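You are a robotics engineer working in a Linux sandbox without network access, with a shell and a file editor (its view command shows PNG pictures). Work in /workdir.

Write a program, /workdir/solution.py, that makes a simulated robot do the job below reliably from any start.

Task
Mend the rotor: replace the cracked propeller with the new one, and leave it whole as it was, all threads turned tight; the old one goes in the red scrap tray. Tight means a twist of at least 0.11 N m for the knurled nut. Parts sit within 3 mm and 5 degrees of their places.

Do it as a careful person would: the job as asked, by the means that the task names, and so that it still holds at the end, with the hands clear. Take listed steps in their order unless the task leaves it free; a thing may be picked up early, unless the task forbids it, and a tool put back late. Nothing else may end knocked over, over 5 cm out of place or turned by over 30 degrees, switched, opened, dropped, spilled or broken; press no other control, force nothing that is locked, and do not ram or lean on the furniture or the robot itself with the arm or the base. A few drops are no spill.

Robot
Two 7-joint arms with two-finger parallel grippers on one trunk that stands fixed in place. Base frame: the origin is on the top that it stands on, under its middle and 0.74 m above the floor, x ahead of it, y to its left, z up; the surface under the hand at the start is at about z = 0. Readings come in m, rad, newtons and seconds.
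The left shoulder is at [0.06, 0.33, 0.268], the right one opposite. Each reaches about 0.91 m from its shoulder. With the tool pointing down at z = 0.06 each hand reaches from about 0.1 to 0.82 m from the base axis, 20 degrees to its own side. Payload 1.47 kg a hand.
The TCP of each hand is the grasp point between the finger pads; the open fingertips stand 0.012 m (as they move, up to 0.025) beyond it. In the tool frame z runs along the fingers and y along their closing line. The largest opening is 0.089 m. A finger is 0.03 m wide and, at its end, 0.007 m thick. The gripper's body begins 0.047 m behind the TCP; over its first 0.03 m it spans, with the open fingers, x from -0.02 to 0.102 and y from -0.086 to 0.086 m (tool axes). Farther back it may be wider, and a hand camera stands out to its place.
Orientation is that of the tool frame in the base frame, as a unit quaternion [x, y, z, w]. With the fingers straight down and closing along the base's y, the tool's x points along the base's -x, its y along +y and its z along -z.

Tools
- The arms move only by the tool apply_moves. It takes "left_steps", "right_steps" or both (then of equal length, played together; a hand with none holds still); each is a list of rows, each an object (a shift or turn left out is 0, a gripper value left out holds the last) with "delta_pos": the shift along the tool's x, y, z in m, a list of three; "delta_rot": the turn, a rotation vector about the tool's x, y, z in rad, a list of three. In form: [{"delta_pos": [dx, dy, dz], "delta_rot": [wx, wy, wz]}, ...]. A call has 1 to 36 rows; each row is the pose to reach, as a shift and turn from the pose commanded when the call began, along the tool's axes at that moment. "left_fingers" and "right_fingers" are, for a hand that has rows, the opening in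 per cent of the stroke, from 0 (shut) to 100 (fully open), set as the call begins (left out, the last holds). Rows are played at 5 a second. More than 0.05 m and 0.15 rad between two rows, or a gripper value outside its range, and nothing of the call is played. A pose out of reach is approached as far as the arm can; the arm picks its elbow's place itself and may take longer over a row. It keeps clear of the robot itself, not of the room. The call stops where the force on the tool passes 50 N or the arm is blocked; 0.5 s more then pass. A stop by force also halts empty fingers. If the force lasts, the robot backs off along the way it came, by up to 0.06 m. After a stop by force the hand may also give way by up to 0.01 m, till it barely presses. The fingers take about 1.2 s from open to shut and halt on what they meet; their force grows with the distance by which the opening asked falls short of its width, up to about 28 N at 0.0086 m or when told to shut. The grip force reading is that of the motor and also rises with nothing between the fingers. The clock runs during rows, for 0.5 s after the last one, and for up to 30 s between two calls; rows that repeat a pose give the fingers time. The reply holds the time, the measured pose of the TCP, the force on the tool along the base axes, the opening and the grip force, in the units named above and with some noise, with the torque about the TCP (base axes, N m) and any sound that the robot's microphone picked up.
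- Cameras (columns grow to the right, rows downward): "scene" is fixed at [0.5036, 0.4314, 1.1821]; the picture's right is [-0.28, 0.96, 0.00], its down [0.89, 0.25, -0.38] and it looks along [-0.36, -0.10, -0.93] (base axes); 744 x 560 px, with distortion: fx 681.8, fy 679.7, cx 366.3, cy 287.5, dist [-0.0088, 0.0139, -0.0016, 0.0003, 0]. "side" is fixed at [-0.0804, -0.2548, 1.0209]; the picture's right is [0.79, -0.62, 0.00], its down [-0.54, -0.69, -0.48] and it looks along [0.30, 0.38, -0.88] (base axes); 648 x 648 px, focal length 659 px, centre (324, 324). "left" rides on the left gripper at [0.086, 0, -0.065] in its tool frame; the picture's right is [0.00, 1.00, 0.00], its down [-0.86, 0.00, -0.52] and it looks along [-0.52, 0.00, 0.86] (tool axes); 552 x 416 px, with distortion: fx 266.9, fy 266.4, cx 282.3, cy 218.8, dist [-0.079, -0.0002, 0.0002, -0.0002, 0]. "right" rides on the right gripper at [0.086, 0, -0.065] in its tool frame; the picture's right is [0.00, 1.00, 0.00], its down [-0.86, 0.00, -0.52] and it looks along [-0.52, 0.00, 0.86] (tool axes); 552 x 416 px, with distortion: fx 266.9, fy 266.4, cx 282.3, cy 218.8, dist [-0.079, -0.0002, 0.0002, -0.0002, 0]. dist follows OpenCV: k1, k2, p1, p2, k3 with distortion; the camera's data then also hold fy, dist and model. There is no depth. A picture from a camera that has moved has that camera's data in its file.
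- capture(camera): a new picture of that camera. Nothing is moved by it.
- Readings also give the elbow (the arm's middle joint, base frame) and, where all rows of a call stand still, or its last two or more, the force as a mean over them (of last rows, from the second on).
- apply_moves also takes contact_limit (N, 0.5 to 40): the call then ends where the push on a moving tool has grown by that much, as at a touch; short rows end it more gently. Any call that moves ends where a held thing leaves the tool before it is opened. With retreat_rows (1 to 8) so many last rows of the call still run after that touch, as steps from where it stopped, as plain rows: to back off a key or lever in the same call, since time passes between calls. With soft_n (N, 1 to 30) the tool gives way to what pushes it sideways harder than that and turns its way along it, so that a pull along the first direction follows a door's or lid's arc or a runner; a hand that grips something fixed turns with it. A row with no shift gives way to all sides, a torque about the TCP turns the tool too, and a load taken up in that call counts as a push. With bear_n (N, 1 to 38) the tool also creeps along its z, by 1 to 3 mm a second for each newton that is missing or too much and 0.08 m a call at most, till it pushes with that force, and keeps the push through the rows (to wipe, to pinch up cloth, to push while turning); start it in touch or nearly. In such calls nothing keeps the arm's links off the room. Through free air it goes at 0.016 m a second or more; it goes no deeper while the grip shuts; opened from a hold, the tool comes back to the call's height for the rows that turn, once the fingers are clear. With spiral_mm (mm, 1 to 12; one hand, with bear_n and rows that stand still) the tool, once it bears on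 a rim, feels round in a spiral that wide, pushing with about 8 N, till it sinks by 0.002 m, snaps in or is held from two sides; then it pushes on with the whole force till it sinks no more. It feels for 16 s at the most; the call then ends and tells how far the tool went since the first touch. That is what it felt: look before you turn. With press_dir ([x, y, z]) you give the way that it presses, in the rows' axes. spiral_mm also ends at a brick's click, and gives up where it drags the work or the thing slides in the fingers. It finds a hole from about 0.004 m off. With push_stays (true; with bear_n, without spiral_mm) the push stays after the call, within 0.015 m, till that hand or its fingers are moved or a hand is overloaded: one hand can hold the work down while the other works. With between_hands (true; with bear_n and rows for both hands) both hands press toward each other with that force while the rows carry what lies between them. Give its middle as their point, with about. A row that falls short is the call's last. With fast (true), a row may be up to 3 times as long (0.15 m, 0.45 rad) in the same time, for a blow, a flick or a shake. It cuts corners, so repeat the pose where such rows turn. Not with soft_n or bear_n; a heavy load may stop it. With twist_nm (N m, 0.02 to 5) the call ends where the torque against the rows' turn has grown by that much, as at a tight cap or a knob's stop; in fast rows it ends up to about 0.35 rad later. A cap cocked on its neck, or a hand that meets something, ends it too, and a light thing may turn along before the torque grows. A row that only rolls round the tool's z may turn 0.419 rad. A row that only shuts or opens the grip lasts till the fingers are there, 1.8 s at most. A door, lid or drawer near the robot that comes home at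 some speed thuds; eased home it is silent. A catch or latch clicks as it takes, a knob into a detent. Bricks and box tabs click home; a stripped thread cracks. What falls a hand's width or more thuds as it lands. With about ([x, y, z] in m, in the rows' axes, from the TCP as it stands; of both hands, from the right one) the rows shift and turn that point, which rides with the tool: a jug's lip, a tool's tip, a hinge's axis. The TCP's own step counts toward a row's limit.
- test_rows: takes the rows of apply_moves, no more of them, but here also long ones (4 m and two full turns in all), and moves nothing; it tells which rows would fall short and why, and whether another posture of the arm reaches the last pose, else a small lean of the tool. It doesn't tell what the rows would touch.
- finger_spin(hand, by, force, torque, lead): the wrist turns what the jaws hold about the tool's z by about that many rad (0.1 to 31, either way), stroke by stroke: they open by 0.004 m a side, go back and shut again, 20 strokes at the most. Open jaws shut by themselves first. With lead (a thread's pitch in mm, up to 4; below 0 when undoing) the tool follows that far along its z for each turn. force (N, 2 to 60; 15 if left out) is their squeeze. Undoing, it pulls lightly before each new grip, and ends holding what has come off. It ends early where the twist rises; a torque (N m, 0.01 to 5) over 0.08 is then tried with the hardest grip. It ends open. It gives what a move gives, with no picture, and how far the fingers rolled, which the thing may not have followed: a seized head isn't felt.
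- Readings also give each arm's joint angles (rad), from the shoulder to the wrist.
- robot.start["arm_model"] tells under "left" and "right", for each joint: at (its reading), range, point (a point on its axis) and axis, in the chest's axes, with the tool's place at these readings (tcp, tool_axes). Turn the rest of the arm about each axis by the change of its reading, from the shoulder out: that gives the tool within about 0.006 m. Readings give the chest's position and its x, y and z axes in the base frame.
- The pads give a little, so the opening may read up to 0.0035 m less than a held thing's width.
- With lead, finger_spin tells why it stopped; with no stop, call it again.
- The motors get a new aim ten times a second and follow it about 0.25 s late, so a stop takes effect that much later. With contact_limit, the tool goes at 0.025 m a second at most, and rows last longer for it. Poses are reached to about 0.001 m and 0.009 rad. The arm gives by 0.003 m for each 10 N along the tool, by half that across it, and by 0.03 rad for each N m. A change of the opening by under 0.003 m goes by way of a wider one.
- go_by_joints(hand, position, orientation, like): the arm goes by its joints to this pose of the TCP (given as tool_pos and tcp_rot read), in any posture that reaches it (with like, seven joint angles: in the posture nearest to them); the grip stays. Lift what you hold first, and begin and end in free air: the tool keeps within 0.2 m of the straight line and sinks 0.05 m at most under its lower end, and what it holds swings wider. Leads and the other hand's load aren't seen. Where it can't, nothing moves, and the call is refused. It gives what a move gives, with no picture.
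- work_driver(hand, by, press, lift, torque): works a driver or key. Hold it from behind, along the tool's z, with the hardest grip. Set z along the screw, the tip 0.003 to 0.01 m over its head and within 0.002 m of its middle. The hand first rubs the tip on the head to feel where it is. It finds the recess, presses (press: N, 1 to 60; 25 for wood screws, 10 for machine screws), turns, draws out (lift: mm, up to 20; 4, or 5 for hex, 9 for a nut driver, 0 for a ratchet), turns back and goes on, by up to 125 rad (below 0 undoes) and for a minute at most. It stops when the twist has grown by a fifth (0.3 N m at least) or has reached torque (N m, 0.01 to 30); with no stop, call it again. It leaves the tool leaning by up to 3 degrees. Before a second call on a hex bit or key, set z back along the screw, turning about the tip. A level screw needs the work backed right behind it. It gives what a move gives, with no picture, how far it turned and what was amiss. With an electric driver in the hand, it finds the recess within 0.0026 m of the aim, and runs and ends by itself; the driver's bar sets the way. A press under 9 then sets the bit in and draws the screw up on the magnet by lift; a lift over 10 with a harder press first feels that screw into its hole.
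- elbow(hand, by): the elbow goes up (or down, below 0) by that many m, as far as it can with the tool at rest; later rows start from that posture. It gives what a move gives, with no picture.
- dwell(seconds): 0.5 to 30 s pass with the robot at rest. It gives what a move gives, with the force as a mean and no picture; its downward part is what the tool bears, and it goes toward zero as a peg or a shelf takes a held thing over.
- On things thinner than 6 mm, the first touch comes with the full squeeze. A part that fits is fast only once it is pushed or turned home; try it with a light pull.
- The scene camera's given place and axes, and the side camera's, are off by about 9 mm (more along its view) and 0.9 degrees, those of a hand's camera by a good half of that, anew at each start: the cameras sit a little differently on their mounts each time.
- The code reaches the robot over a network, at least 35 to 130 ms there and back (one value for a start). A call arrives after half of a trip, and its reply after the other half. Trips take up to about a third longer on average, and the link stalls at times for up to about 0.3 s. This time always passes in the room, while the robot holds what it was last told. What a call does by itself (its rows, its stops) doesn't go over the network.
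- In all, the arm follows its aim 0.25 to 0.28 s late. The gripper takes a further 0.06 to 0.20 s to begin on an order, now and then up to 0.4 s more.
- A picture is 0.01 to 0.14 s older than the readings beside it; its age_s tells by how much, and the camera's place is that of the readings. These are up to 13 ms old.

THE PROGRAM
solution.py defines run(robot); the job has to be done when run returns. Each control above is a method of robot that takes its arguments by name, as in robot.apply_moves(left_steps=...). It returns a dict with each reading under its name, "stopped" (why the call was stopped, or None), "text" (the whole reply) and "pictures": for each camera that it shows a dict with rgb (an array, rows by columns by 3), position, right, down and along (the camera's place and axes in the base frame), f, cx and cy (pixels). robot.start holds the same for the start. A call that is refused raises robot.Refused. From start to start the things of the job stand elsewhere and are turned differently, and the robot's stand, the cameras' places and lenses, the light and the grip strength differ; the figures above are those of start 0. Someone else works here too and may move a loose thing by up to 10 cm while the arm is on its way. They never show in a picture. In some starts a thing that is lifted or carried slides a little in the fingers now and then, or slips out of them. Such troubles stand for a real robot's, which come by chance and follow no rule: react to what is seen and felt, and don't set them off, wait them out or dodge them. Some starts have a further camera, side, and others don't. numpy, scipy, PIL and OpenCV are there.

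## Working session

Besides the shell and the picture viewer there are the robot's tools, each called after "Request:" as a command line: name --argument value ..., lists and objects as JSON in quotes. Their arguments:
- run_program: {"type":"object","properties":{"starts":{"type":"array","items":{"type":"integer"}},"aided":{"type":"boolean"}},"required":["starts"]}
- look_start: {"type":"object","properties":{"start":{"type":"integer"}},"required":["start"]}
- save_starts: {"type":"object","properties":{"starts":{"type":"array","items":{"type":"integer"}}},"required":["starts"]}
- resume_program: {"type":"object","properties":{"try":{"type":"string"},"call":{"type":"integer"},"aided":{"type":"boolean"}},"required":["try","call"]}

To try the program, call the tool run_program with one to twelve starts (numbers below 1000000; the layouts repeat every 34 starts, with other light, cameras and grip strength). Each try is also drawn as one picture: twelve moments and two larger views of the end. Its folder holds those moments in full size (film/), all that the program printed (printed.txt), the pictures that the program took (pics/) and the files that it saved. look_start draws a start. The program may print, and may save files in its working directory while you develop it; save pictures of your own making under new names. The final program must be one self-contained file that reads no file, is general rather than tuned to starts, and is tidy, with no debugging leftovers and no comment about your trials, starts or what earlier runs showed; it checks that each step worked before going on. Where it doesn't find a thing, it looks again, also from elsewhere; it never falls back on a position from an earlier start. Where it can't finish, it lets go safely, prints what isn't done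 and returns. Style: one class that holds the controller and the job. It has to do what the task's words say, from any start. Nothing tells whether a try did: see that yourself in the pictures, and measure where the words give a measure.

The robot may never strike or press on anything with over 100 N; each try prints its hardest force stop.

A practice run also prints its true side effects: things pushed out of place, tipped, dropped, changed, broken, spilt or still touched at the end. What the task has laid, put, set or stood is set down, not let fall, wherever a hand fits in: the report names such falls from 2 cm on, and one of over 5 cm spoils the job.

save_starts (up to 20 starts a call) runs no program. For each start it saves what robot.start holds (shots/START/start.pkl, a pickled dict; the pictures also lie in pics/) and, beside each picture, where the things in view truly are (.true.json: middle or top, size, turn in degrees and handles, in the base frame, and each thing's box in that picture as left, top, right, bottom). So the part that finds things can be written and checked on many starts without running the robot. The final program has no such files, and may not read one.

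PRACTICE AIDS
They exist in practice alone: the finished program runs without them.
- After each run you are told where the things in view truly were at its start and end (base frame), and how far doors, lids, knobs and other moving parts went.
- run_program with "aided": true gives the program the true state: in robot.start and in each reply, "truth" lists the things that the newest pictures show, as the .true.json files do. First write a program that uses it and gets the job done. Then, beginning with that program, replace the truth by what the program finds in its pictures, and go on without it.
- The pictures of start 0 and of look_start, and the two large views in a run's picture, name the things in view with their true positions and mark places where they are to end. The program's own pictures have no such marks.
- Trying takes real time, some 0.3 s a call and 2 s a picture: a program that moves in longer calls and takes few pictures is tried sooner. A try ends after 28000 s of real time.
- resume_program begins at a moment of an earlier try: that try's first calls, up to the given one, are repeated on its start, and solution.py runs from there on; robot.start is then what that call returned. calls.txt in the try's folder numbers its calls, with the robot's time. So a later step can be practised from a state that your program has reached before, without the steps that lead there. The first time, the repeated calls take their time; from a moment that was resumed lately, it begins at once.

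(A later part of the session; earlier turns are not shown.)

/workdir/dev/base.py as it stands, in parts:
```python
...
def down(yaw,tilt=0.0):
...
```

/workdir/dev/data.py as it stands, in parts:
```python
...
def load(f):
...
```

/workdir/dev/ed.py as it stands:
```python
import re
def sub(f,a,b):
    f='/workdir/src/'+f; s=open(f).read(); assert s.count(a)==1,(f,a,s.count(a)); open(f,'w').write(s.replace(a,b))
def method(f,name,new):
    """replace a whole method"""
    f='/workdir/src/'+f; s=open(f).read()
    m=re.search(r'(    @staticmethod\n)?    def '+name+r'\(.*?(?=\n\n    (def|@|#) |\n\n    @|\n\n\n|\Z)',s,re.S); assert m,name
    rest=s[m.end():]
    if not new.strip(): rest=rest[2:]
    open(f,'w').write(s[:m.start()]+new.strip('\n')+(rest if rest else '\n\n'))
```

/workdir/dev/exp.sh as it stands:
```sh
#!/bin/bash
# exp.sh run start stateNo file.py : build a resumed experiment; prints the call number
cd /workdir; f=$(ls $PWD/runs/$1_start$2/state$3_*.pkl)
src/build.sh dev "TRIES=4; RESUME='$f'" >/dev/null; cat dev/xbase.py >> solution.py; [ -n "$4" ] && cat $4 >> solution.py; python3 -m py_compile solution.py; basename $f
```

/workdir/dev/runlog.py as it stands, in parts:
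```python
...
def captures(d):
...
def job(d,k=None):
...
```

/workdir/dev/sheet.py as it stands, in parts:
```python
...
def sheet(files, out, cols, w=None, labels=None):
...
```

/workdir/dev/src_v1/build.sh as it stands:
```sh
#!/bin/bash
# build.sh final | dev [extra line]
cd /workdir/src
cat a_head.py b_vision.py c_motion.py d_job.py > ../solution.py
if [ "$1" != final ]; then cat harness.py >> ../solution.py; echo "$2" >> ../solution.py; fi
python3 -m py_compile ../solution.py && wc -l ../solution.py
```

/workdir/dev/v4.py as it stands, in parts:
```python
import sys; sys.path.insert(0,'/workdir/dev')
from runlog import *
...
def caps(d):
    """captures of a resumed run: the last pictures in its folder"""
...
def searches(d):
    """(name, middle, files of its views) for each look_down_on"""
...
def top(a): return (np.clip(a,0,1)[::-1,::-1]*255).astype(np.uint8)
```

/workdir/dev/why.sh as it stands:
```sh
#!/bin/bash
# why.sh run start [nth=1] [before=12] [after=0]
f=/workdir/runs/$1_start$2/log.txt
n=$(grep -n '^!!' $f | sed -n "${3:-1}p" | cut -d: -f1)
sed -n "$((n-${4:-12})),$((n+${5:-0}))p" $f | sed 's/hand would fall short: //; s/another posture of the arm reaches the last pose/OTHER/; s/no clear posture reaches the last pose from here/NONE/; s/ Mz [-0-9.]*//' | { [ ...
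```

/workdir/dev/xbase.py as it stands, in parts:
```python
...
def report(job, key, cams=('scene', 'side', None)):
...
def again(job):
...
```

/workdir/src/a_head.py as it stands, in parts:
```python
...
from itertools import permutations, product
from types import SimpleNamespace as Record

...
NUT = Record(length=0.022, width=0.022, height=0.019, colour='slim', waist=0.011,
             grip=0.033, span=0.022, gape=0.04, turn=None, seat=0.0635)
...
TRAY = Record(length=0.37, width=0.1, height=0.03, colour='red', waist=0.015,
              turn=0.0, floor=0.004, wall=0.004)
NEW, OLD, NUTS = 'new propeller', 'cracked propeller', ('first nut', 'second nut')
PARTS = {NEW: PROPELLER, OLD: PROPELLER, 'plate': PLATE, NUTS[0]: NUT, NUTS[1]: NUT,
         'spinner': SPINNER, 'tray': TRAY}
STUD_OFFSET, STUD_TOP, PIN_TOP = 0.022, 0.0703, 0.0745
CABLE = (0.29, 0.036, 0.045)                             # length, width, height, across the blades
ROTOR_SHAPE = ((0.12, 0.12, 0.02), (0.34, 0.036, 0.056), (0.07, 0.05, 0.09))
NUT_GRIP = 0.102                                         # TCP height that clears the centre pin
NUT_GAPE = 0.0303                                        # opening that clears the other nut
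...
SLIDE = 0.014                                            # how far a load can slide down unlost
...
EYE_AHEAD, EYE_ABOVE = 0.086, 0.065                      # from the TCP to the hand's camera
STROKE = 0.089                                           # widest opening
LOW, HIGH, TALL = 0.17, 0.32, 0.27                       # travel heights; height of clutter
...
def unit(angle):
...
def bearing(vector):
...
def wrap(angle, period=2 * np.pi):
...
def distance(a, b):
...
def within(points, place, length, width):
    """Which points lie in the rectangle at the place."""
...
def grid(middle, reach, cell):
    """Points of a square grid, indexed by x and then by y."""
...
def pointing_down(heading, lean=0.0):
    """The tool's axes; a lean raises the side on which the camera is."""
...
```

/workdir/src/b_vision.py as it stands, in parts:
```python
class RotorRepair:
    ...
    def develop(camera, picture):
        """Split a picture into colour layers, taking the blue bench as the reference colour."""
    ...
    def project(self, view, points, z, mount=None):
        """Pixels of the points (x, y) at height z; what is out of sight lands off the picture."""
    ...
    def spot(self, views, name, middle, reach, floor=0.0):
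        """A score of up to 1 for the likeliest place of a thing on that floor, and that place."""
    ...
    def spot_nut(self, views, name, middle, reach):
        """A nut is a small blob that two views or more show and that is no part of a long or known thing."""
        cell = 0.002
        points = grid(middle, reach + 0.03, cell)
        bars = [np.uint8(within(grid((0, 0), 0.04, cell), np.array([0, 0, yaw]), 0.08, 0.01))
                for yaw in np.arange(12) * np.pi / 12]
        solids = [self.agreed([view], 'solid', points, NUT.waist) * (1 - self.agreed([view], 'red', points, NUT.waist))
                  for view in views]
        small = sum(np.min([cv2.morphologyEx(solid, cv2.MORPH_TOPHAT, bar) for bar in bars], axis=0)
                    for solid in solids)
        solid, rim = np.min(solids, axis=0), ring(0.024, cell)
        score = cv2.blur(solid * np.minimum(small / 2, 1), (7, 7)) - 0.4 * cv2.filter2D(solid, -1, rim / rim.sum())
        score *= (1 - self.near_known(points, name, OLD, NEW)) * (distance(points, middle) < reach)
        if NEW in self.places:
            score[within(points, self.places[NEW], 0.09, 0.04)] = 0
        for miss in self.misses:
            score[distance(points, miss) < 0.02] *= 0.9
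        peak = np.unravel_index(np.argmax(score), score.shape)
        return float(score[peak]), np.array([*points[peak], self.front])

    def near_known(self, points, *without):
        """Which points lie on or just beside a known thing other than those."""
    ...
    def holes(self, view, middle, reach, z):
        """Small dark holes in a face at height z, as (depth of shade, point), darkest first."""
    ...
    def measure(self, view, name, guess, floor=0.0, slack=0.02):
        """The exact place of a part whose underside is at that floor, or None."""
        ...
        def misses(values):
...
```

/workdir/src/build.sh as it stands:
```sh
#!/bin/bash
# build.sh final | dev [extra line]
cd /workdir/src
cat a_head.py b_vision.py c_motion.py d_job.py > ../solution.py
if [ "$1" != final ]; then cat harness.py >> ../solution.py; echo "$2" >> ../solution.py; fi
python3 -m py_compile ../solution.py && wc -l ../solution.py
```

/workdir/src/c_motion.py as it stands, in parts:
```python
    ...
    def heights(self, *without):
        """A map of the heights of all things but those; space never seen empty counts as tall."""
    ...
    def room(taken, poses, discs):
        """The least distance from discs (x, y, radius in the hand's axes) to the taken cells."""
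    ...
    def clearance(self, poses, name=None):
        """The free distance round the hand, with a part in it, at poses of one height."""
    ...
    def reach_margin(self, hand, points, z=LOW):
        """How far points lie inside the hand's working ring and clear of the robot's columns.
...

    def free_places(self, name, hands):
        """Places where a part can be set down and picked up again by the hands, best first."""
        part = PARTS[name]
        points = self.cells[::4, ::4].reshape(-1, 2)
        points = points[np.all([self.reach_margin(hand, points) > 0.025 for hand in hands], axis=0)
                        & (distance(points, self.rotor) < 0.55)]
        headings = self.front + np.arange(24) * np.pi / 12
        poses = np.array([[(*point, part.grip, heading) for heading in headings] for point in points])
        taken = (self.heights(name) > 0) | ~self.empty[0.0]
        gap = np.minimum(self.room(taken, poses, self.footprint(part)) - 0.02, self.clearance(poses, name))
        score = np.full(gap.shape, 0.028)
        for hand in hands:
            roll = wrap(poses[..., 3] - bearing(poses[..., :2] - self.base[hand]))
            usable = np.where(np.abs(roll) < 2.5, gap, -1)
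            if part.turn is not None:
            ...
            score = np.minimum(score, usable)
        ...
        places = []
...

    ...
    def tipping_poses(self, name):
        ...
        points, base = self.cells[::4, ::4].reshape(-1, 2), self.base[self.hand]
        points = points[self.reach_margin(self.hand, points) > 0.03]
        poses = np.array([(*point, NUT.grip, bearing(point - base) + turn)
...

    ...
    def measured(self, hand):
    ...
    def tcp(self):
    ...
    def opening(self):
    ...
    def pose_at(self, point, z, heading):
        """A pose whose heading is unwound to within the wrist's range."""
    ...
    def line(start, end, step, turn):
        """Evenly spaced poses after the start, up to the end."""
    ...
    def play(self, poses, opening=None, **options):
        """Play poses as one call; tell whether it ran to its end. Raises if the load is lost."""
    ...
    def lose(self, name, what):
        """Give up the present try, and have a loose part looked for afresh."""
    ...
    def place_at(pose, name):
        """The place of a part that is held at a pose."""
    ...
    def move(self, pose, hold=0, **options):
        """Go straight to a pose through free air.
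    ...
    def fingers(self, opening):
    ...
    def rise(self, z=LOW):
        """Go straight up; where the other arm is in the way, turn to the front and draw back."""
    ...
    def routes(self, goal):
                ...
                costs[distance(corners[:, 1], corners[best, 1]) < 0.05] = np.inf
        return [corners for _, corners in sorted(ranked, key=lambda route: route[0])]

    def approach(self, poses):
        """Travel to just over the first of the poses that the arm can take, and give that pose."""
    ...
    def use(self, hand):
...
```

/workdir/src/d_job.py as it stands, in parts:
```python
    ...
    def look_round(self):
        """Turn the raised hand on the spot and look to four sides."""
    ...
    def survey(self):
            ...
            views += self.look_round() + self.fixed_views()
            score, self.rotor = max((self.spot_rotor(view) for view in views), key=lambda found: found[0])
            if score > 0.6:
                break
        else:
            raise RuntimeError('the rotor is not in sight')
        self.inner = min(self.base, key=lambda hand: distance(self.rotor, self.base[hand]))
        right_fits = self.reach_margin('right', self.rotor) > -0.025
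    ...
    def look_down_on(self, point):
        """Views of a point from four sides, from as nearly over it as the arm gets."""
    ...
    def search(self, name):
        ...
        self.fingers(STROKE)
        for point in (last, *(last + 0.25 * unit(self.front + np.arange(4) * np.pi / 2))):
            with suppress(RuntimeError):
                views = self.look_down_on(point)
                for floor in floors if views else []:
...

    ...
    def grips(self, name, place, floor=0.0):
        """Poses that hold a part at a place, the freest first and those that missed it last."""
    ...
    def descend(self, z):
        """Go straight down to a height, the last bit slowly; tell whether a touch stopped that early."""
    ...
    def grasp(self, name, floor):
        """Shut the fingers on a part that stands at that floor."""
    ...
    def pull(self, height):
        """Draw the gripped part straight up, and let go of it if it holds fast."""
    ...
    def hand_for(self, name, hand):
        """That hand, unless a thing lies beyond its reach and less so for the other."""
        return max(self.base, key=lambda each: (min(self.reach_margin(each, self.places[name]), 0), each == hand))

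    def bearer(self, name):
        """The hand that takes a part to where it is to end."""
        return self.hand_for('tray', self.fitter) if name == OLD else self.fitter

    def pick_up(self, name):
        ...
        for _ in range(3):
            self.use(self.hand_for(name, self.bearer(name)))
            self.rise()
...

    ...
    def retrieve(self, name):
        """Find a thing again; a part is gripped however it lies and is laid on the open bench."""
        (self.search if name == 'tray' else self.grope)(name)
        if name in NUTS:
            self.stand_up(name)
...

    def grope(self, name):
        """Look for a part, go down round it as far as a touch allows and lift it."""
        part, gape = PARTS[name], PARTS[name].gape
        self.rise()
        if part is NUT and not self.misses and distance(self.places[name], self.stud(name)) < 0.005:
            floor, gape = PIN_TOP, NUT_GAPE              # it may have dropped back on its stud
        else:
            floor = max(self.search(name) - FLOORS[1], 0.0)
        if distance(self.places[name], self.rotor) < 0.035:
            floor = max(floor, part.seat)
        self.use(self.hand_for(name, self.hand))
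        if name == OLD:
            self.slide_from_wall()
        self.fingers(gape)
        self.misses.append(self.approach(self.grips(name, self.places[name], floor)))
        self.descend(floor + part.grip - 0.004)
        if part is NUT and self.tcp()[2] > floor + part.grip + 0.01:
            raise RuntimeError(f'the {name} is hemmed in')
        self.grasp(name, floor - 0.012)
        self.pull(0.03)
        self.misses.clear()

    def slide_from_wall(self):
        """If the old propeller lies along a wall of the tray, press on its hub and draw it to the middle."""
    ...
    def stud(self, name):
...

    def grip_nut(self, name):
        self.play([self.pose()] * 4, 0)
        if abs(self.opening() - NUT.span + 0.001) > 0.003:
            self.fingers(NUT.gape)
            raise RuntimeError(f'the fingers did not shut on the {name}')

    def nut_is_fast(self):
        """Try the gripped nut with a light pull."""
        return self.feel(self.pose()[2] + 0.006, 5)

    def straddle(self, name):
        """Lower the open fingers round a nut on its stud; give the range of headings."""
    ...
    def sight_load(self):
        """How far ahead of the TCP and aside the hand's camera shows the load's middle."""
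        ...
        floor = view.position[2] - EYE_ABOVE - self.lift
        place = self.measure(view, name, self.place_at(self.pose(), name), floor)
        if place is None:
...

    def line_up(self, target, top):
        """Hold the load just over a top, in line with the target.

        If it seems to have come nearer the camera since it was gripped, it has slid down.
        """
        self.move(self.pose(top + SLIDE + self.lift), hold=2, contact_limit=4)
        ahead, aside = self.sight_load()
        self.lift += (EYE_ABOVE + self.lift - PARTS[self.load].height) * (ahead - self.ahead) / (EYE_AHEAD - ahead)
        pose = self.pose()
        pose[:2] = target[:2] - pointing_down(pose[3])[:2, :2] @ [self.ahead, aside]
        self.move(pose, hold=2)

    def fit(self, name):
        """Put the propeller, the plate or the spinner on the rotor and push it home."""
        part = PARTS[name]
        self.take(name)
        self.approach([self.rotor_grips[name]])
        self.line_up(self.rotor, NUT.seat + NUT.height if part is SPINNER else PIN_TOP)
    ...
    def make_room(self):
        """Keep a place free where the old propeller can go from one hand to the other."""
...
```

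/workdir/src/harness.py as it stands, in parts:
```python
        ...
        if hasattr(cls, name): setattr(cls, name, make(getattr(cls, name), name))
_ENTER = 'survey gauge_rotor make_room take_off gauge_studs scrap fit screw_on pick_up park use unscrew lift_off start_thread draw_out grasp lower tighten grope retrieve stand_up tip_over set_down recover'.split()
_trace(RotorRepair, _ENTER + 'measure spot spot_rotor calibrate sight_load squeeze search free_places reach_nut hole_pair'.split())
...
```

View /tmp/a.png

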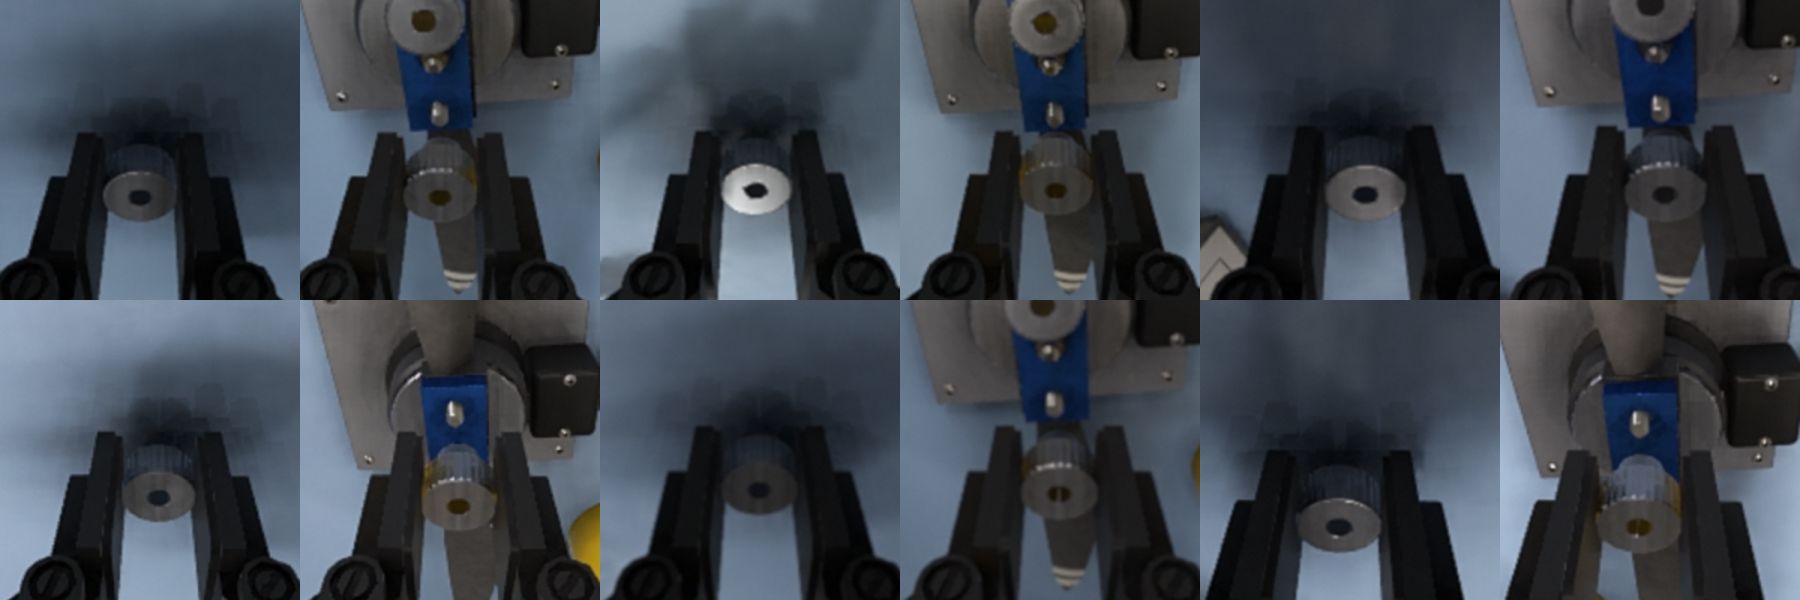

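```bash
cd /workdir; cat > /tmp/e.py <<'EOF'
import sys; sys.path.insert(0,'/workdir/dev')
from ed import *
sub('d_job.py',"place = self.measure(view, name, self.place_at(self.pose(), name), floor)","place = self.measure(view, name, self.place_at(self.pose(), name), floor, 0.005 if name in NUTS else 0.02)")
method('d_job.py','line_up','''
    def line_up(self, target, top):
        """Hold the load just over a top, in line with the target.

        If it seems to have come clearly nearer the camera since it was gripped, it has slid down.
        """
        self.move(self.pose(top + SLIDE + self.lift), hold=2, contact_limit=4)
        ahead, aside = self.sight_load()
        if abs(ahead - self.ahead) < 0.002:
            self.ahead = (self.ahead + ahead) / 2
        elif ahead > self.ahead:
            depth = EYE_ABOVE + self.lift - PARTS[self.load].height
            self.lift += depth * (ahead - self.ahead) / (EYE_AHEAD - ahead)
        pose = self.pose()
        pose[:2] = target[:2] - pointing_down(pose[3])[:2, :2] @ [self.ahead, aside]
        self.move(pose, hold=2)
''')
method('d_job.py','grip_nut','''
    def grip_nut(self, name):
        self.play([self.pose()] * 4, 0)
        width = self.opening()
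        if abs(width - NUT.span + 0.001) > 0.003:
            if width < 0.01:                             # it has left its stud
                self.mounted.remove(name)
                self.places[name] = np.array([*self.stud(name), self.front])
            self.fingers(NUT_GAPE)
            self.lose(name, 'is not between the fingers')
''')
EOF
python3 /tmp/e.py; src/build.sh final; cat > /tmp/t.py <<'EOF'
import sys; sys.path.insert(0,'/workdir/dev')
from v4 import *
sh=[]
for d in sorted(glob.glob('/workdir/runs/05[25]_start*')):
    j=job(d); C=captures(d)
    for o in C:
        m=re.match(r'   = measure \w+ (\w+ nut) \[(.*?)\] (\S+) ->',o['after'][-2]) if len(o['after'])>1 and 'sight_load' in o['after'][-1] else None
        if m:
            v=j.develop(o['cam'],load(o['file'])); h=j.holes(v,np.array(m.group(2).split(),float),0.005,float(m.group(3))+0.019)
            sh.append(h[0][0] if h else 0)
            if len(h)!=1: print(d[-12:],o['call'],[(round(s,2),np.round(p,4)) for s,p in h])
print(np.round(sorted(sh),2)[:20])
EOF
python3 /tmp/t.py; for s in 101 104:2 102 103:2; do echo == $s; W=200 dev/why.sh 055 ${s%:*} $([[ $s == *:* ]] && echo ${s#*:} || echo 1) 9 0; done
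```

```text
1365 ../solution.py
[0.17 0.36 0.38 0.38 0.38 0.44 0.47 0.49 0.54 0.55 0.59 0.59 0.6  0.62
 0.63 0.63 0.64 0.64 0.65 0.65]
== 101
   = calibrate <lambda> [0.4807 0.0525 0.77  ] 0.0130 [-0.0220,0.0220] [0.103 0.103 0.063 0.063 0.063] 0.4000 -> [0.4796 0.0589 0.7917]
   mount [-6.1922 -4.0382 -3.1254 -5.9297  4.3048  5.2305]
#305 t=558 L n=8  [0.4808, 0.0522, 0.0634] psi 45.8 F [0.1, 0.7, 0.2] op 0.044
#306 t=560 L n=3 {'cl': 5} [0.4795, 0.0583, 0.0671] psi 45.4 F [-0.4, 0.2, -0.8] op 0.044
#307 capture left
   = hole_pair left [0.4796 0.0589 0.7917] 0.0130 0.0200 -> [[0.4641 0.043 ] [0.4949 0.074 ]]
   = measure left cracked propeller [0.4796 0.0589 0.7917] -> [0.4795 0.0585 0.789 ]
#308 t=561 L n=3  [0.4787, 0.058, 0.0681] psi 45.4 F [-0.2, 0.1, -0.5] op 0.044
#309 t=563 L n=2 {'cl': 5} [0.4915, 0.0523, 0.0522] psi 44.9 F [-0.1, 0.2, -0.4] op 0.044 ['the left forearm leant on something, up to 58 N', 'row 2 (left hand): the arm was blocked (forearm on someth
!! pick_up: RuntimeError the cracked propeller is hemmed in
== 104:2
#409 capture right
   = hole_pair right [ 0.3072 -0.0773  1.4664] 0.0130 0.0200 -> [[ 0.3052 -0.099 ] [ 0.3098 -0.0552]]
   = measure right new propeller [ 0.3072 -0.0773  1.4664] -> [ 0.3075 -0.0771  1.4674]
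#410 t=755 R n=3  [0.306, -0.0746, 0.0681] psi 84.0 F [-0.1, 0.4, -0.2] op 0.0435
#411 t=757 R n=2 {'cl': 5} [0.3062, -0.0756, 0.0314] psi 84.0 F [-0.6, 0.4, 1.9] op 0.0435
#412 t=758 R n=3 {'cl': 4} [0.306, -0.0757, 0.0313] psi 84.0 F [0.4, -0.1, 1.4] op 0.0435 ['row 3: touch']
>> grasp new propeller 0.0000
#413 t=761 R n=5 {'f': 0.0} [0.306, -0.0754, 0.0312] psi 84.0 F [0.3, 0.1, 1.0] op 0.0
#414 t=763 R n=5 {'f': 49.44} [0.3065, -0.0752, 0.0318] psi 84.1 F [-0.2, 0.5, 1.7] op 0.0435
!! grasp: RuntimeError the new propeller is not between the fingers
== 102
#343 t=621 L n=6  [0.2103, -0.0892, 0.1716] psi 48.7 F [-1.1, -0.9, 0.4] op 0.0435
#344 capture left
   = hole_pair left [ 0.2094 -0.0899  0.85  ] 0.0130 0.0200 -> [[ 0.1873 -0.1091] [ 0.2164 -0.0767]]
   = measure left new propeller [ 0.2094 -0.0899  0.85  ] -> [ 0.2018 -0.0929  0.8391]
#345 t=626 L n=5 {'cl': 5} [0.2005, -0.0942, 0.0684] psi 48.2 F [0.7, -0.9, -0.9] op 0.0435
#346 capture left
   T new propeller [0.261, -0.155, 0.007] 45.0 0;
   = hole_pair left [ 0.2018 -0.0929  0.8391] 0.0130 0.0200 -> None
   = measure left new propeller [ 0.2018 -0.0929  0.8391] -> None
!! pick_up: RuntimeError the new propeller does not show where it was
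== 103:2
#428 t=752 R n=5 {'f': 89.89} [0.2431, 0.2625, 0.3202] psi -62.0 F [-0.2, 0.2, -0.2] op 0.0795
#430 t=754 R n=2  [0.2803, 0.2297, 0.3194] psi -61.8 F [-0.2, 0.4, -0.9] op 0.0795
#431 t=755 R n=4  [0.2787, 0.2298, 0.1723] psi -74.9 F [-0.5, -0.3, 0.1] op 0.0795
#432 t=756 R n=4  [0.3162, 0.1989, 0.1708] psi -74.7 F [0.0, 0.5, 1.0] op 0.0795
#433 t=763 R n=5 {'cl': 5} [0.3176, 0.1993, 0.0385] psi -74.6 F [-0.9, 0.7, 1.4] op 0.0795 ['row 5: touch']
>> grasp plate -0.0120
#434 t=766 R n=5 {'f': 0.0} [0.3172, 0.2018, 0.047] psi -74.7 F [-2.3, -0.3, 13.1] op 0.0
#435 t=769 R n=5 {'f': 89.89} [0.3168, 0.2006, 0.0475] psi -74.7 F [0.1, 0.3, -0.4] op 0.0795
!! grasp: RuntimeError the plate is not between the fingers
```

```bash
cd /workdir; grep -n 'T .*crack' runs/055_start101/log.txt | grep -o '^[0-9]*\|cracked[^;]*' | xargs; Q=1 W=420 dev/why.sh 055 101 1 1 24 | grep -v '= spot\|capture\|n=[0-9]*  ' | cut -c1-420;  grep -l 'leant on' runs/0[345]*/log.txt | xargs; python3 - <<'EOF'
import sys; sys.path.insert(0,'/workdir/dev')
from v4 import *
from sheet import sheet
d='/workdir/runs/055_start101'; j=job(d,9); h=j.heights()
im=cv2.cvtColor(top(np.minimum(h*3,1)),cv2.COLOR_GRAY2BGR)[80:270,70:310]
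C={n:f for n,c,f in caps(d)}
sheet([im,cv2.imread(d+'/pics/000_scene.png')],'/tmp/a.png',2,w=600)
EOF
```

```text
7 cracked propeller [0.195, 0.25, 0.049] -90.0 0 331 cracked propeller [0.479, 0.059, 0.007] -135.0 0 431 cracked propeller [0.219, -0.16, 0.007] 150.0 0 444 cracked propeller [0.219, -0.159, 0.007] 150.0 0 461 cracked propeller [0.225, 0.637, 0.148] 2.0 0 474 cracked propeller [0.24, 0.648, 0.011] -88.0 0
#309 t=563 L n=2 {'cl': 5} [0.4915, 0.0523, 0.0522] psi 44.9 F [-0.1, 0.2, -0.4] op 0.044 ['the left forearm leant on something, up to 58 N', 'row 2 (left hand): the arm was blocked (forearm on something outside); c=m'] q -0.01 0.46 0.60 2.09 E 0.23 0.30 0.51
!! pick_up: RuntimeError the cracked propeller is hemmed in
>> recover
>> retrieve cracked propeller
>> grope cracked propeller
#311 t=567 L n=5 {'f': 100.0} [0.4898, 0.0528, 0.1703] psi 45.0 F [-0.1, -0.2, -0.6] op 0.0887  q -0.08 0.25 0.70 1.97 E 0.17 0.30 0.54
   T rotor leaflet [0.481, 0.385, 0.133] -106.0 0;
   = search cracked propeller -> 0.0000
runs/037_start16/log.txt runs/037_start19/log.txt runs/037_start2/log.txt runs/047_start8/log.txt runs/055_start101/log.txt
```

View /tmp/a.png

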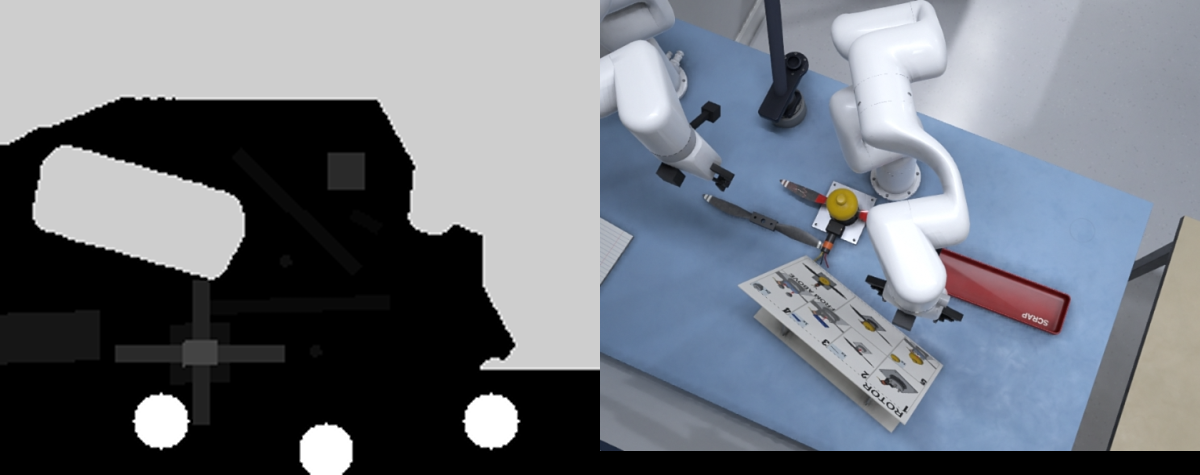

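```bash
cd /workdir; cat > /tmp/e.py <<'EOF'
import sys; sys.path.insert(0,'/workdir/dev')
from ed import *
sub('c_motion.py',"""    def free_places(self""",'''    def access(self, hand, points):
        """The reach margin down at the bench, where the forearm has to clear tall things too."""
        inward = bearing(self.base[hand] - points[..., :2])
        poses = np.stack([points[..., 0], points[..., 1], np.zeros_like(inward), inward], axis=-1)
        return np.minimum(self.reach_margin(hand, points),
                          self.room(self.heights() == TALL, poses, [(0.09, 0, 0.045), (0.16, 0, 0.045)]))

    def free_places(self''')
sub('c_motion.py',"self.reach_margin(hand, points) > 0.025","self.access(hand, points) > 0.025")
sub('c_motion.py',"points = points[self.reach_margin(self.hand, points) > 0.03]","points = points[self.access(self.hand, points) > 0.03]")
sub('d_job.py',"min(self.reach_margin(each, self.places[name]), 0)","min(self.access(each, self.places[name]), 0)")
EOF
python3 /tmp/e.py; src/build.sh final; cat > dev/v10.py <<'EOF'
from v4 import *
seen=set()
for d in sorted(glob.glob('/workdir/runs/03[4-7]_start*')+glob.glob('/workdir/runs/04[02]_start*')+glob.glob('/workdir/runs/05[25]_start*'),reverse=True):
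    n=int(d.split('start')[-1])%34
    if n in seen or len(glob.glob(d+'/state*'))<3: continue
    seen.add(n); j=job(d,2); out=[j.bearer(S.OLD)[0], j.hand_for(S.NEW,j.fitter)[0]]
    try:
        j.make_room(); j.mounted.discard('spinner')
        for name in ('spinner',*S.NUTS,'plate'): j.places[name]=j.free_places(name,[j.fitter])[0]
        p=j.free_places(S.OLD,{j.fitter,j.bearer(S.OLD)}); out+=[len(p),np.round(p[0][:2],2)]
    except RuntimeError as e: out.append(str(e))
    print(n,*out,end='; ')
EOF
cd dev; python3 v10.py
```

```text
1372 ../solution.py
9 r r 5 [0.4  0.16]; 8 l r 5 [0.3  0.08]; 7 r r 5 [ 0.4 -0.5]; 6 l l 5 [ 0.4  -0.06]; 5 l l 5 [0.42 0.  ]; 4 l l 3 [0.38 0.04]; 3 l r 1 [ 0.34 -0.08]; 2 l r 3 [0.16 0.04]; 1 l l 5 [0.44 0.06]; 0 l l 5 [ 0.46 -0.02]; 33 l r 5 [ 0.44 -0.08]; 32 l r 5 [0.4  0.04]; 15 l l 3 [0.18 0.06]; 29 l r 4 [0.16 0.06]; 24 l r 5 [0.42 0.06]; 19 l r 5 [0.16 0.08]; 16 l l 5 [0.16 0.08]; 14 l r 2 [0.16 0.04]; 12 l l 5 [ 0.46 -0.1 ]; 27 r r 5 [0.46 0.14]; 23 l l 5 [ 0.32 -0.04]; 31 l r 4 [0.32 0.02]; 30 l r 2 [0.38 0.04]; 28 l l 5 [0.3  0.08]; 25 l r 2 [ 0.38 -0.12]; 22 l r 3 [0.34 0.06]; 26 l l 5 [0.16 0.08]; 21 l l 4 [0.26 0.04]; 20 l l 3 [ 0.32 -0.04]; 18 l l 2 [ 0.38 -0.12]; 17 l r 5 [ 0.32 -0.04]; 13 l r 4 [ 0.34 -0.08]; 11 l l 3 [0.16 0.06]; 10 l r 5 [0.16 0.04]; 
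```

```bash
cd /workdir; ls runs/055_start105/state* | tail -1; cat > dev/x5.py <<'EOF'
def EXPERIMENT(job):
    job.state = job.robot.dwell(seconds=0.5); job.aim['right'] = job.measured('right')
    job.rise(); job.fingers(STROKE)
    job.look_down_on(job.rotor[:2]); report(job, 'nut', ())
    job.approach([job.pose_at(job.rotor, 0.2, job.pose()[3])]); job.look_round()
EOF
dev/exp.sh 055 105 13 dev/x5.py
```

```text
runs/055_start105/state13_456.pkl
state13_456.pkl
```

Request:
resume_program --try "055_start105" --call 488 --aided true

```text
start 105: the program ran to its end; ended at 950 s after 36 calls; force stops 0; side effects: none; picture: runs/056_start105/film.png
truly, at the start (base frame, m): new propeller middle [0.273, -0.001, 0.007], turned -111.0 degrees; clamp plate middle [0.245, 0.25, 0.059], turned -90.0 degrees; spinner middle [0.245, 0.25, 0.091], turned -90.0 degrees; cracked propeller middle [0.245, 0.25, 0.049], turned -90.0 degrees; red scrap tray top [0.146, 0.59, 0.004], turned -88.0 degrees; rotor leaflet middle [0.568, 0.166, 0.133], turned -102.0 degrees
truly, at the end (base frame, m): new propeller middle [0.245, 0.25, 0.049], turned -91.0 degrees; clamp plate middle [0.245, 0.25, 0.059], turned -90.0 degrees; knurled nut middle [0.245, 0.272, 0.073], turned -16.0 degrees; knurled nut middle [0.189, 0.209, 0.018], turned -1.0 degrees; spinner middle [0.161, 0.04, 0.028], turned -95.0 degrees; cracked propeller middle [0.15, 0.593, 0.011], turned -88.0 degrees; red scrap tray top [0.146, 0.59, 0.004], turned -88.0 degrees; rotor leaflet middle [0.568, 0.166, 0.133], turned -102.0 degrees; scrap tray middle [0.146, 0.59, 0.015], turned -88.0 degrees
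nut []
calls 492 sim 949 real 29 cpu 2
```

```bash
cd /workdir; cat > dev/v11.py <<'EOF'
import sys; sys.path.insert(0,'/workdir/dev')
from v4 import *
from sheet import sheet
d='/workdir/runs/056_start105'; j=job('/workdir/runs/055_start105',13); ims=[]
for n,c,f in caps(d):
    pic=load(f); v=j.develop(c,pic); pts=S.grid(j.rotor,0.09,0.0006)
    im=cv2.remap(pic['rgb'][...,::-1].copy(),j.project(v,pts,0.018).astype(np.float32),None,cv2.INTER_CUBIC)[::-1,::-1]
    ims.append(im)
sheet(ims,'/tmp/a.png',4,w=300)
EOF
python3 dev/v11.py
```

```text
(no output)
```

View /tmp/a.png

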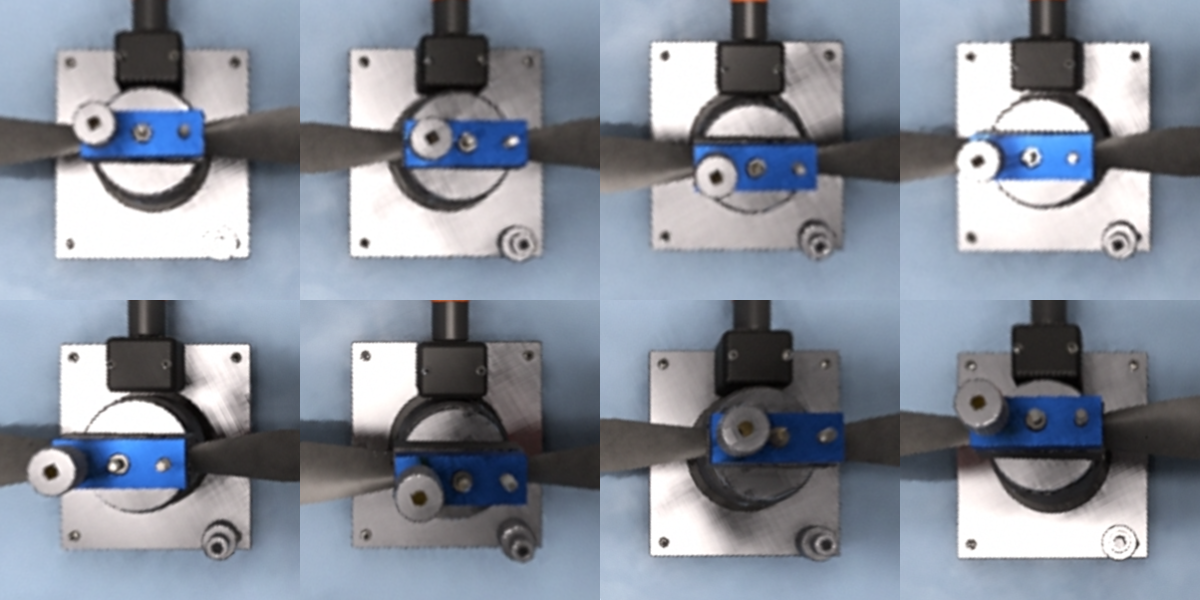

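```bash
cd /workdir; cat dev/v5.py | head -30; cat > dev/v12.py <<'EOF'
from v4 import *
# false scores round the rotor with the masks on it lifted
for d,st,k in (('056_start105','055_start105',13),('048_start8','040_start8',7),('055_start104','055_start104',5),('055_start107','055_start107',12),('055_start103','055_start103',11)):
    j=job('/workdir/runs/'+st,k); d='/workdir/runs/'+d
    S_=[(S.NUTS[1],j.rotor[:2],[f for n,c,f in caps(d)][:4])] if '056' in d else [s for s in searches(d) if len(s[2])>2]
    for name,mid,fs in S_[:3]:
        views=[j.develop('right',load(f)) for f in fs]; out=[]
        j.near_known=lambda p,*a: 0*p[...,0]; j.misses=[]
        blocked=[]
        for i in range(5):
            j.near_known=lambda p,*a: np.float32(np.any([S.distance(p,b)<0.02 for b in blocked]+[0*p[...,0]>1],axis=0))
            s,p=j.spot_nut(views,S.NUTS[1],j.rotor[:2],0.19); blocked.append(p); out.append(f'{s:.2f}@{np.round(p[:2]-j.rotor[:2],2)}')
        print(d[-12:],name,*out)
EOF
cd dev; python3 v12.py
```

```text
from v4 import *
from sheet import sheet
import time
j=job('/workdir/runs/040_start8',7); ims=[]
for name,mid,fs in searches('/workdir/runs/045_start8')[:6]:
    j.astray={name}; j.misses=[]
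    vs=[j.develop('right',load(f)) for f in fs]
    for v in vs: j.chart(v)
    out=[]; t=time.time()
    for k in range(4):
        s,p=j.spot(vs,name,mid,0.25); out.append((round(s,2),p[:2].round(3).tolist())); j.misses+=[p]*30
    print(out,time.time()-t)
056_start105 second nut 0.34@[ 0.13 -0.01] 0.34@[0.13 0.01] 0.34@[-0.   -0.02] 0.31@[-0.01  0.  ] 0.31@[-0.    0.02]
s/048_start8 first nut 0.56@[-0.05  0.03] 0.50@[ 0.13 -0.01] 0.38@[-0.04 -0.01] 0.29@[-0.04  0.01] 0.28@[-0.05 -0.03]
s/048_start8 second nut 0.54@[-0.01  0.05] 0.49@[ 0.08 -0.14] 0.47@[ 0.13 -0.01] 0.45@[-0.03  0.04] 0.43@[-0.02  0.01]
s/048_start8 first nut 0.54@[ 0.14 -0.01] 0.45@[-0.03  0.06] 0.34@[ 0.13 -0.11] 0.31@[ 0.09 -0.15] 0.30@[-0.03  0.04]
055_start104 first nut 0.43@[-0.    0.05] 0.43@[0.   0.07] 0.38@[ 0.13 -0.01] 0.38@[-0.    0.01] 0.10@[-0.01 -0.01]
055_start104 new propeller 0.48@[ 0.13 -0.01] 0.13@[ 0.14 -0.02] 0.02@[0.13 0.01] 0.00@[-0.16 -0.09] 0.00@[-0.02 -0.11]
055_start107 new propeller 0.44@[ 0.08 -0.16] 0.09@[0.1  0.01] 0.07@[0.03 0.19] 0.00@[ 0.04 -0.08] 0.00@[-0.17 -0.07]
055_start107 first nut 0.90@[ 0.08 -0.16] 0.45@[-0.01  0.05] 0.42@[ 0.13 -0.01] 0.33@[-0.01  0.03] 0.27@[-0.01  0.  ]
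055_start103 plate 0.93@[ 0.05 -0.1 ] 0.92@[ 0.09 -0.08] 0.75@[ 0.07 -0.09] 0.36@[ 0.13 -0.01] 0.31@[0.13 0.01]
055_start103 plate 0.92@[ 0.05 -0.1 ] 0.92@[ 0.09 -0.08] 0.76@[ 0.07 -0.09] 0.62@[ 0.08 -0.13] 0.61@[ 0.08 -0.15]
```

```bash
cd /workdir; cat > /tmp/e.py <<'EOF'
import sys; sys.path.insert(0,'/workdir/dev')
from ed import *
sub('b_vision.py',"""        score *= (1 - self.near_known(points, name, OLD, NEW)) * (distance(points, middle) < reach)
        if NEW in self.places:
            score[within(points, self.places[NEW], 0.09, 0.04)] = 0
""","""        score *= (1 - 0.4 * self.near_known(points, name, OLD, NEW)) * (distance(points, middle) < reach)
        for other in set(self.places) - self.mounted - {name}:
            size = np.minimum([PARTS[other].length, PARTS[other].width], 0.08) + 0.015
            score[within(points, self.places[other], *size)] = 0
""")
method('d_job.py','slide_from_wall','''
    def wipe(self, point, shift, floor):
        """Lower the shut fingertips to just over a floor and draw what they meet along a shift."""
        self.fingers(0)
        poses = np.array([self.pose_at(point, floor + NUT.grip, bearing(shift) + turn) for turn in (1.57, -1.57)])
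        self.approach(poses[np.argsort(-self.clearance(poses + [*shift, 0.03, 0]))])
        options = {'bear_n': 4} if self.descend(floor + NUT.grip) else {'contact_limit': 5}
        self.play(self.line(self.pose(), self.pose() + [*shift, 0, 0], 0.004, 1), **options)
        self.rise()

    def wipe_base(self):
        """Clear the corners of the rotor's shiny base, on which a nut hardly shows."""
        self.use(self.fitter)
        for way in unit(self.front + (np.arange(4) + 0.5) * np.pi / 2):
            with suppress(RuntimeError):
                self.wipe(self.rotor[:2] + 0.056 * way, 0.05 * way, BASE_HEIGHT - 0.002)
        self.rise()
        self.fingers(STROKE)

    def slide_from_wall(self):
        """If the old propeller lies along a wall of the tray, draw it to the middle."""
        tray, place = self.places['tray'], self.places[OLD]
        aside = unit(tray[2] + np.pi / 2)
        shift = aside * ((tray - place)[:2] @ aside)
        if 0.008 < distance(tray, place) < TRAY.width / 2 and abs(wrap(place[2] - tray[2], np.pi)) < 0.3:
            self.wipe(place[:2] + 0.15 * shift, 0.85 * shift, 0.0)
            place[:2] += shift
''')
sub('a_head.py',"ROTOR_SHAPE = ((0.12, 0.12, 0.02),","BASE_HEIGHT = 0.008\nROTOR_SHAPE = ((0.12, 0.12, 0.02),")
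sub('d_job.py',"""        for point in (last, *(last + 0.25 * unit(self.front + np.arange(4) * np.pi / 2))):
            with suppress(RuntimeError):
""","""        points = [last, *(last + 0.25 * unit(self.front + np.arange(4) * np.pi / 2))]
        by_rotor = name in NUTS and distance(last, self.rotor) < 0.25
        for count, point in enumerate([self.rotor[:2]] * 2 * by_rotor + points):
            with suppress(RuntimeError):
                if by_rotor and count == 1:
                    self.wipe_base()
""")
EOF
python3 /tmp/e.py; sed -n '/def search/,/return best/p' src/d_job.py
```

```text
    def search(self, name):
        """Look for a thing where it was and round about; note its place and give the floor that it lies on."""
        last, best = self.places.get(name, self.rotor)[:2], (0.35, None, None)
        floors = FLOORS if name in self.astray and name not in NUTS else [0.0]
        self.rise()
        self.fingers(STROKE)
        points = [last, *(last + 0.25 * unit(self.front + np.arange(4) * np.pi / 2))]
        by_rotor = name in NUTS and distance(last, self.rotor) < 0.25
        for count, point in enumerate([self.rotor[:2]] * 2 * by_rotor + points):
            with suppress(RuntimeError):
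                if by_rotor and count == 1:
                    self.wipe_base()
                views = self.look_down_on(point)
                for floor in floors if views else []:
                    score, place = self.spot(views, name, point, 0.25, floor)
                    if score - floor > best[0]:
                        best = (score - floor, place, floor)
            if best[0] > 0.6:
                break
        if best[1] is None:
            raise RuntimeError(f'the {name} is not in sight')
        self.places[name] = best[1]
        return best[2]
```

```bash
cd /workdir; cat > /tmp/e.py <<'EOF'
import sys; sys.path.insert(0,'/workdir/dev')
from ed import *
method('d_job.py','look_down_on','''
    def look_for(self, name, point):
        """Look round over a point; give the score, place and floor of the thing's likeliest sighting."""
        base = self.base[self.hand]
        azimuth = bearing(point[:2] - base)
        stand = base + unit(azimuth) * np.clip(distance(point, base), 0.4, 0.62)
        found = [(0.0, None, None)]
        with suppress(RuntimeError):
            self.rise()
            self.fingers(STROKE)
            self.approach([self.pose_at(stand, HIGH, azimuth + turn) for turn in (0, 1.5, -1.5)])
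            views = self.look_round()
            for floor in FLOORS if name in self.astray and name not in NUTS else [0.0]:
                score, place = self.spot(views, name, point, 0.25, floor) if views else (0.0, None)
                found.append((score - floor, place, floor))
        return max(found, key=itemgetter(0))
''')
method('d_job.py','search','''
    def search(self, name):
        """Look for a thing where it was and round about; give its place and the floor that it lies on."""
        last, found = self.places.get(name, self.rotor)[:2], []
        for point in (last, *(last + 0.25 * unit(self.front + np.arange(4) * np.pi / 2))):
            found.append(self.look_for(name, point))
            if found[-1][0] > 0.6:
                break
        score, place, floor = max(found, key=itemgetter(0))
        if score < 0.35:
            raise RuntimeError(f'the {name} is not in sight')
        return place, floor
''')
sub('a_head.py',"from types","from operator import itemgetter\nfrom types")
sub('d_job.py',"key=lambda found: found[0])","key=itemgetter(0))")
sub('c_motion.py',"key=lambda route: route[0])","key=itemgetter(0))")
sub('d_job.py',"""            if score > 0.6:
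                self.places[name] = place
            else:
                self.search(name)
""","""            self.places[name] = place if score > 0.6 else self.search(name)[0]
""")
method('d_job.py','hand_for','''
    def hand_for(self, place, hand):
        """That hand, unless a place is beyond its reach and less so for the other."""
        return max(self.base, key=lambda each: (min(self.access(each, place), 0), each == hand))
''')
sub('d_job.py',"self.hand_for('tray', self.fitter)","self.hand_for(self.places['tray'], self.fitter)")
sub('d_job.py',"self.hand_for(name, self.bearer(name))","self.hand_for(self.places[name], self.bearer(name))")
sub('d_job.py',"""        (self.search if name == 'tray' else self.grope)(name)
        if name in NUTS:""","""        if name == 'tray':
            self.places[name] = self.search(name)[0]
        else:
            self.grope(name)
        if name in NUTS:""")
method('d_job.py','grope','''
    def grope(self, name):
        """Look for a part, go down round it as far as a touch allows and lift it."""
        part, place, gape = PARTS[name], self.places[name], PARTS[name].gape
        if part is NUT and not self.misses and distance(place, self.stud(name)) < 0.005:
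            floor, gape = PIN_TOP, NUT_GAPE              # it may have dropped back on its stud
        else:
            if part is NUT and distance(place, self.rotor) < 0.25 and self.look_for(name, place)[0] < 0.6:
                self.wipe_base()
            place, floor = self.search(name)
            floor = max(floor - FLOORS[1], part.seat if distance(place, self.rotor) < 0.035 else 0.0)
        self.use(self.hand_for(place, self.hand))
        place = self.draw_clear(name, place, floor)
        self.rise()
        self.fingers(gape)
        self.misses.append(self.approach(self.grips(name, place, floor)))
        self.descend(floor + part.grip - 0.004)
        if part is NUT and self.tcp()[2] > floor + part.grip + 0.01:
            raise RuntimeError(f'the {name} is hemmed in')
        self.grasp(name, floor - 0.012)
        self.pull(0.03)
        self.misses.clear()
''')
method('d_job.py','slide_from_wall','''
    def draw_clear(self, name, place, floor):
        """Slide a part from a wall of the tray or from other things, till the fingers fit; give its place."""
        tray, shift = self.places['tray'], np.zeros(2)
        if name == OLD and distance(tray, place) < TRAY.width / 2 and abs(wrap(place[2] - tray[2], np.pi)) < 0.3:
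            aside = unit(tray[2] + np.pi / 2)
            shift = aside * ((tray - place)[:2] @ aside)
        elif self.misses and floor == 0 and name != 'spinner':
            shifts = [np.zeros(2), *(0.04 * unit(np.arange(8) * np.pi / 4))]
            shift = max(shifts, key=lambda each: min(self.clearance(self.grips(name, place + [*each, 0])[0], name), 0.005))
        if distance(shift, (0, 0)) > 0.008:
            self.wipe(place[:2] + 0.1 * shift, shift, 0.0)
        return place + [*shift, 0]
''')
sub('d_job.py',"""BASE_HEIGHT - 0.002)
        self.rise()
        self.fingers(STROKE)
""","""BASE_HEIGHT - 0.002)
""")
EOF
python3 /tmp/e.py; sed -i 's/look_down_on/look_for/' src/harness.py; sed -i "s/stand_up tip_over/stand_up wipe wipe_base tip_over/" src/harness.py
cat > dev/x5.py <<'EOF'
def EXPERIMENT(job):
    job.state = job.robot.dwell(seconds=0.5); job.aim['right'] = job.measured('right')
    job.mounted.add(NUTS[1]) if 0 else 0
    name = next(n for n in NUTS if n not in job.mounted)
    job.places[name] = np.array([*job.stud(name), 0.0]); job.astray.add(name)
    again(job); report(job, 'nut')
EOF
dev/exp.sh 055 105 13 dev/x5.py
```

```text
state13_456.pkl
```

Request:
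resume_program --try "055_start105" --call 488 --aided true

```text
start 105: the program ran to its end; ended at 1717 s after 530 calls; force stops 0; side effects: none; picture: runs/057_start105/film.png
truly, at the start (base frame, m): new propeller middle [0.273, -0.001, 0.007], turned -111.0 degrees; clamp plate middle [0.245, 0.25, 0.059], turned -90.0 degrees; spinner middle [0.245, 0.25, 0.091], turned -90.0 degrees; cracked propeller middle [0.245, 0.25, 0.049], turned -90.0 degrees; red scrap tray top [0.146, 0.59, 0.004], turned -88.0 degrees; rotor leaflet middle [0.568, 0.166, 0.133], turned -102.0 degrees
truly, at the end (base frame, m): new propeller middle [0.245, 0.25, 0.049], turned -91.0 degrees; clamp plate middle [0.245, 0.25, 0.059], turned -90.0 degrees; knurled nut middle [0.245, 0.272, 0.073], turned -16.0 degrees; knurled nut middle [0.318, 0.016, 0.01], turned 143.0 degrees; spinner middle [0.161, 0.04, 0.028], turned -95.0 degrees; cracked propeller middle [0.15, 0.593, 0.011], turned -88.0 degrees; red scrap tray top [0.146, 0.59, 0.004], turned -88.0 degrees; rotor leaflet middle [0.568, 0.166, 0.133], turned -102.0 degrees
  setback the second nut is not between the fingers
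  setback the second nut does not stand upright
nut [([0.245, 0.272, 0.073], -16.0, 0), ([0.318, 0.016, 0.01], 143.0, 0)]
calls 986 sim 1717 real 629 cpu 19
```

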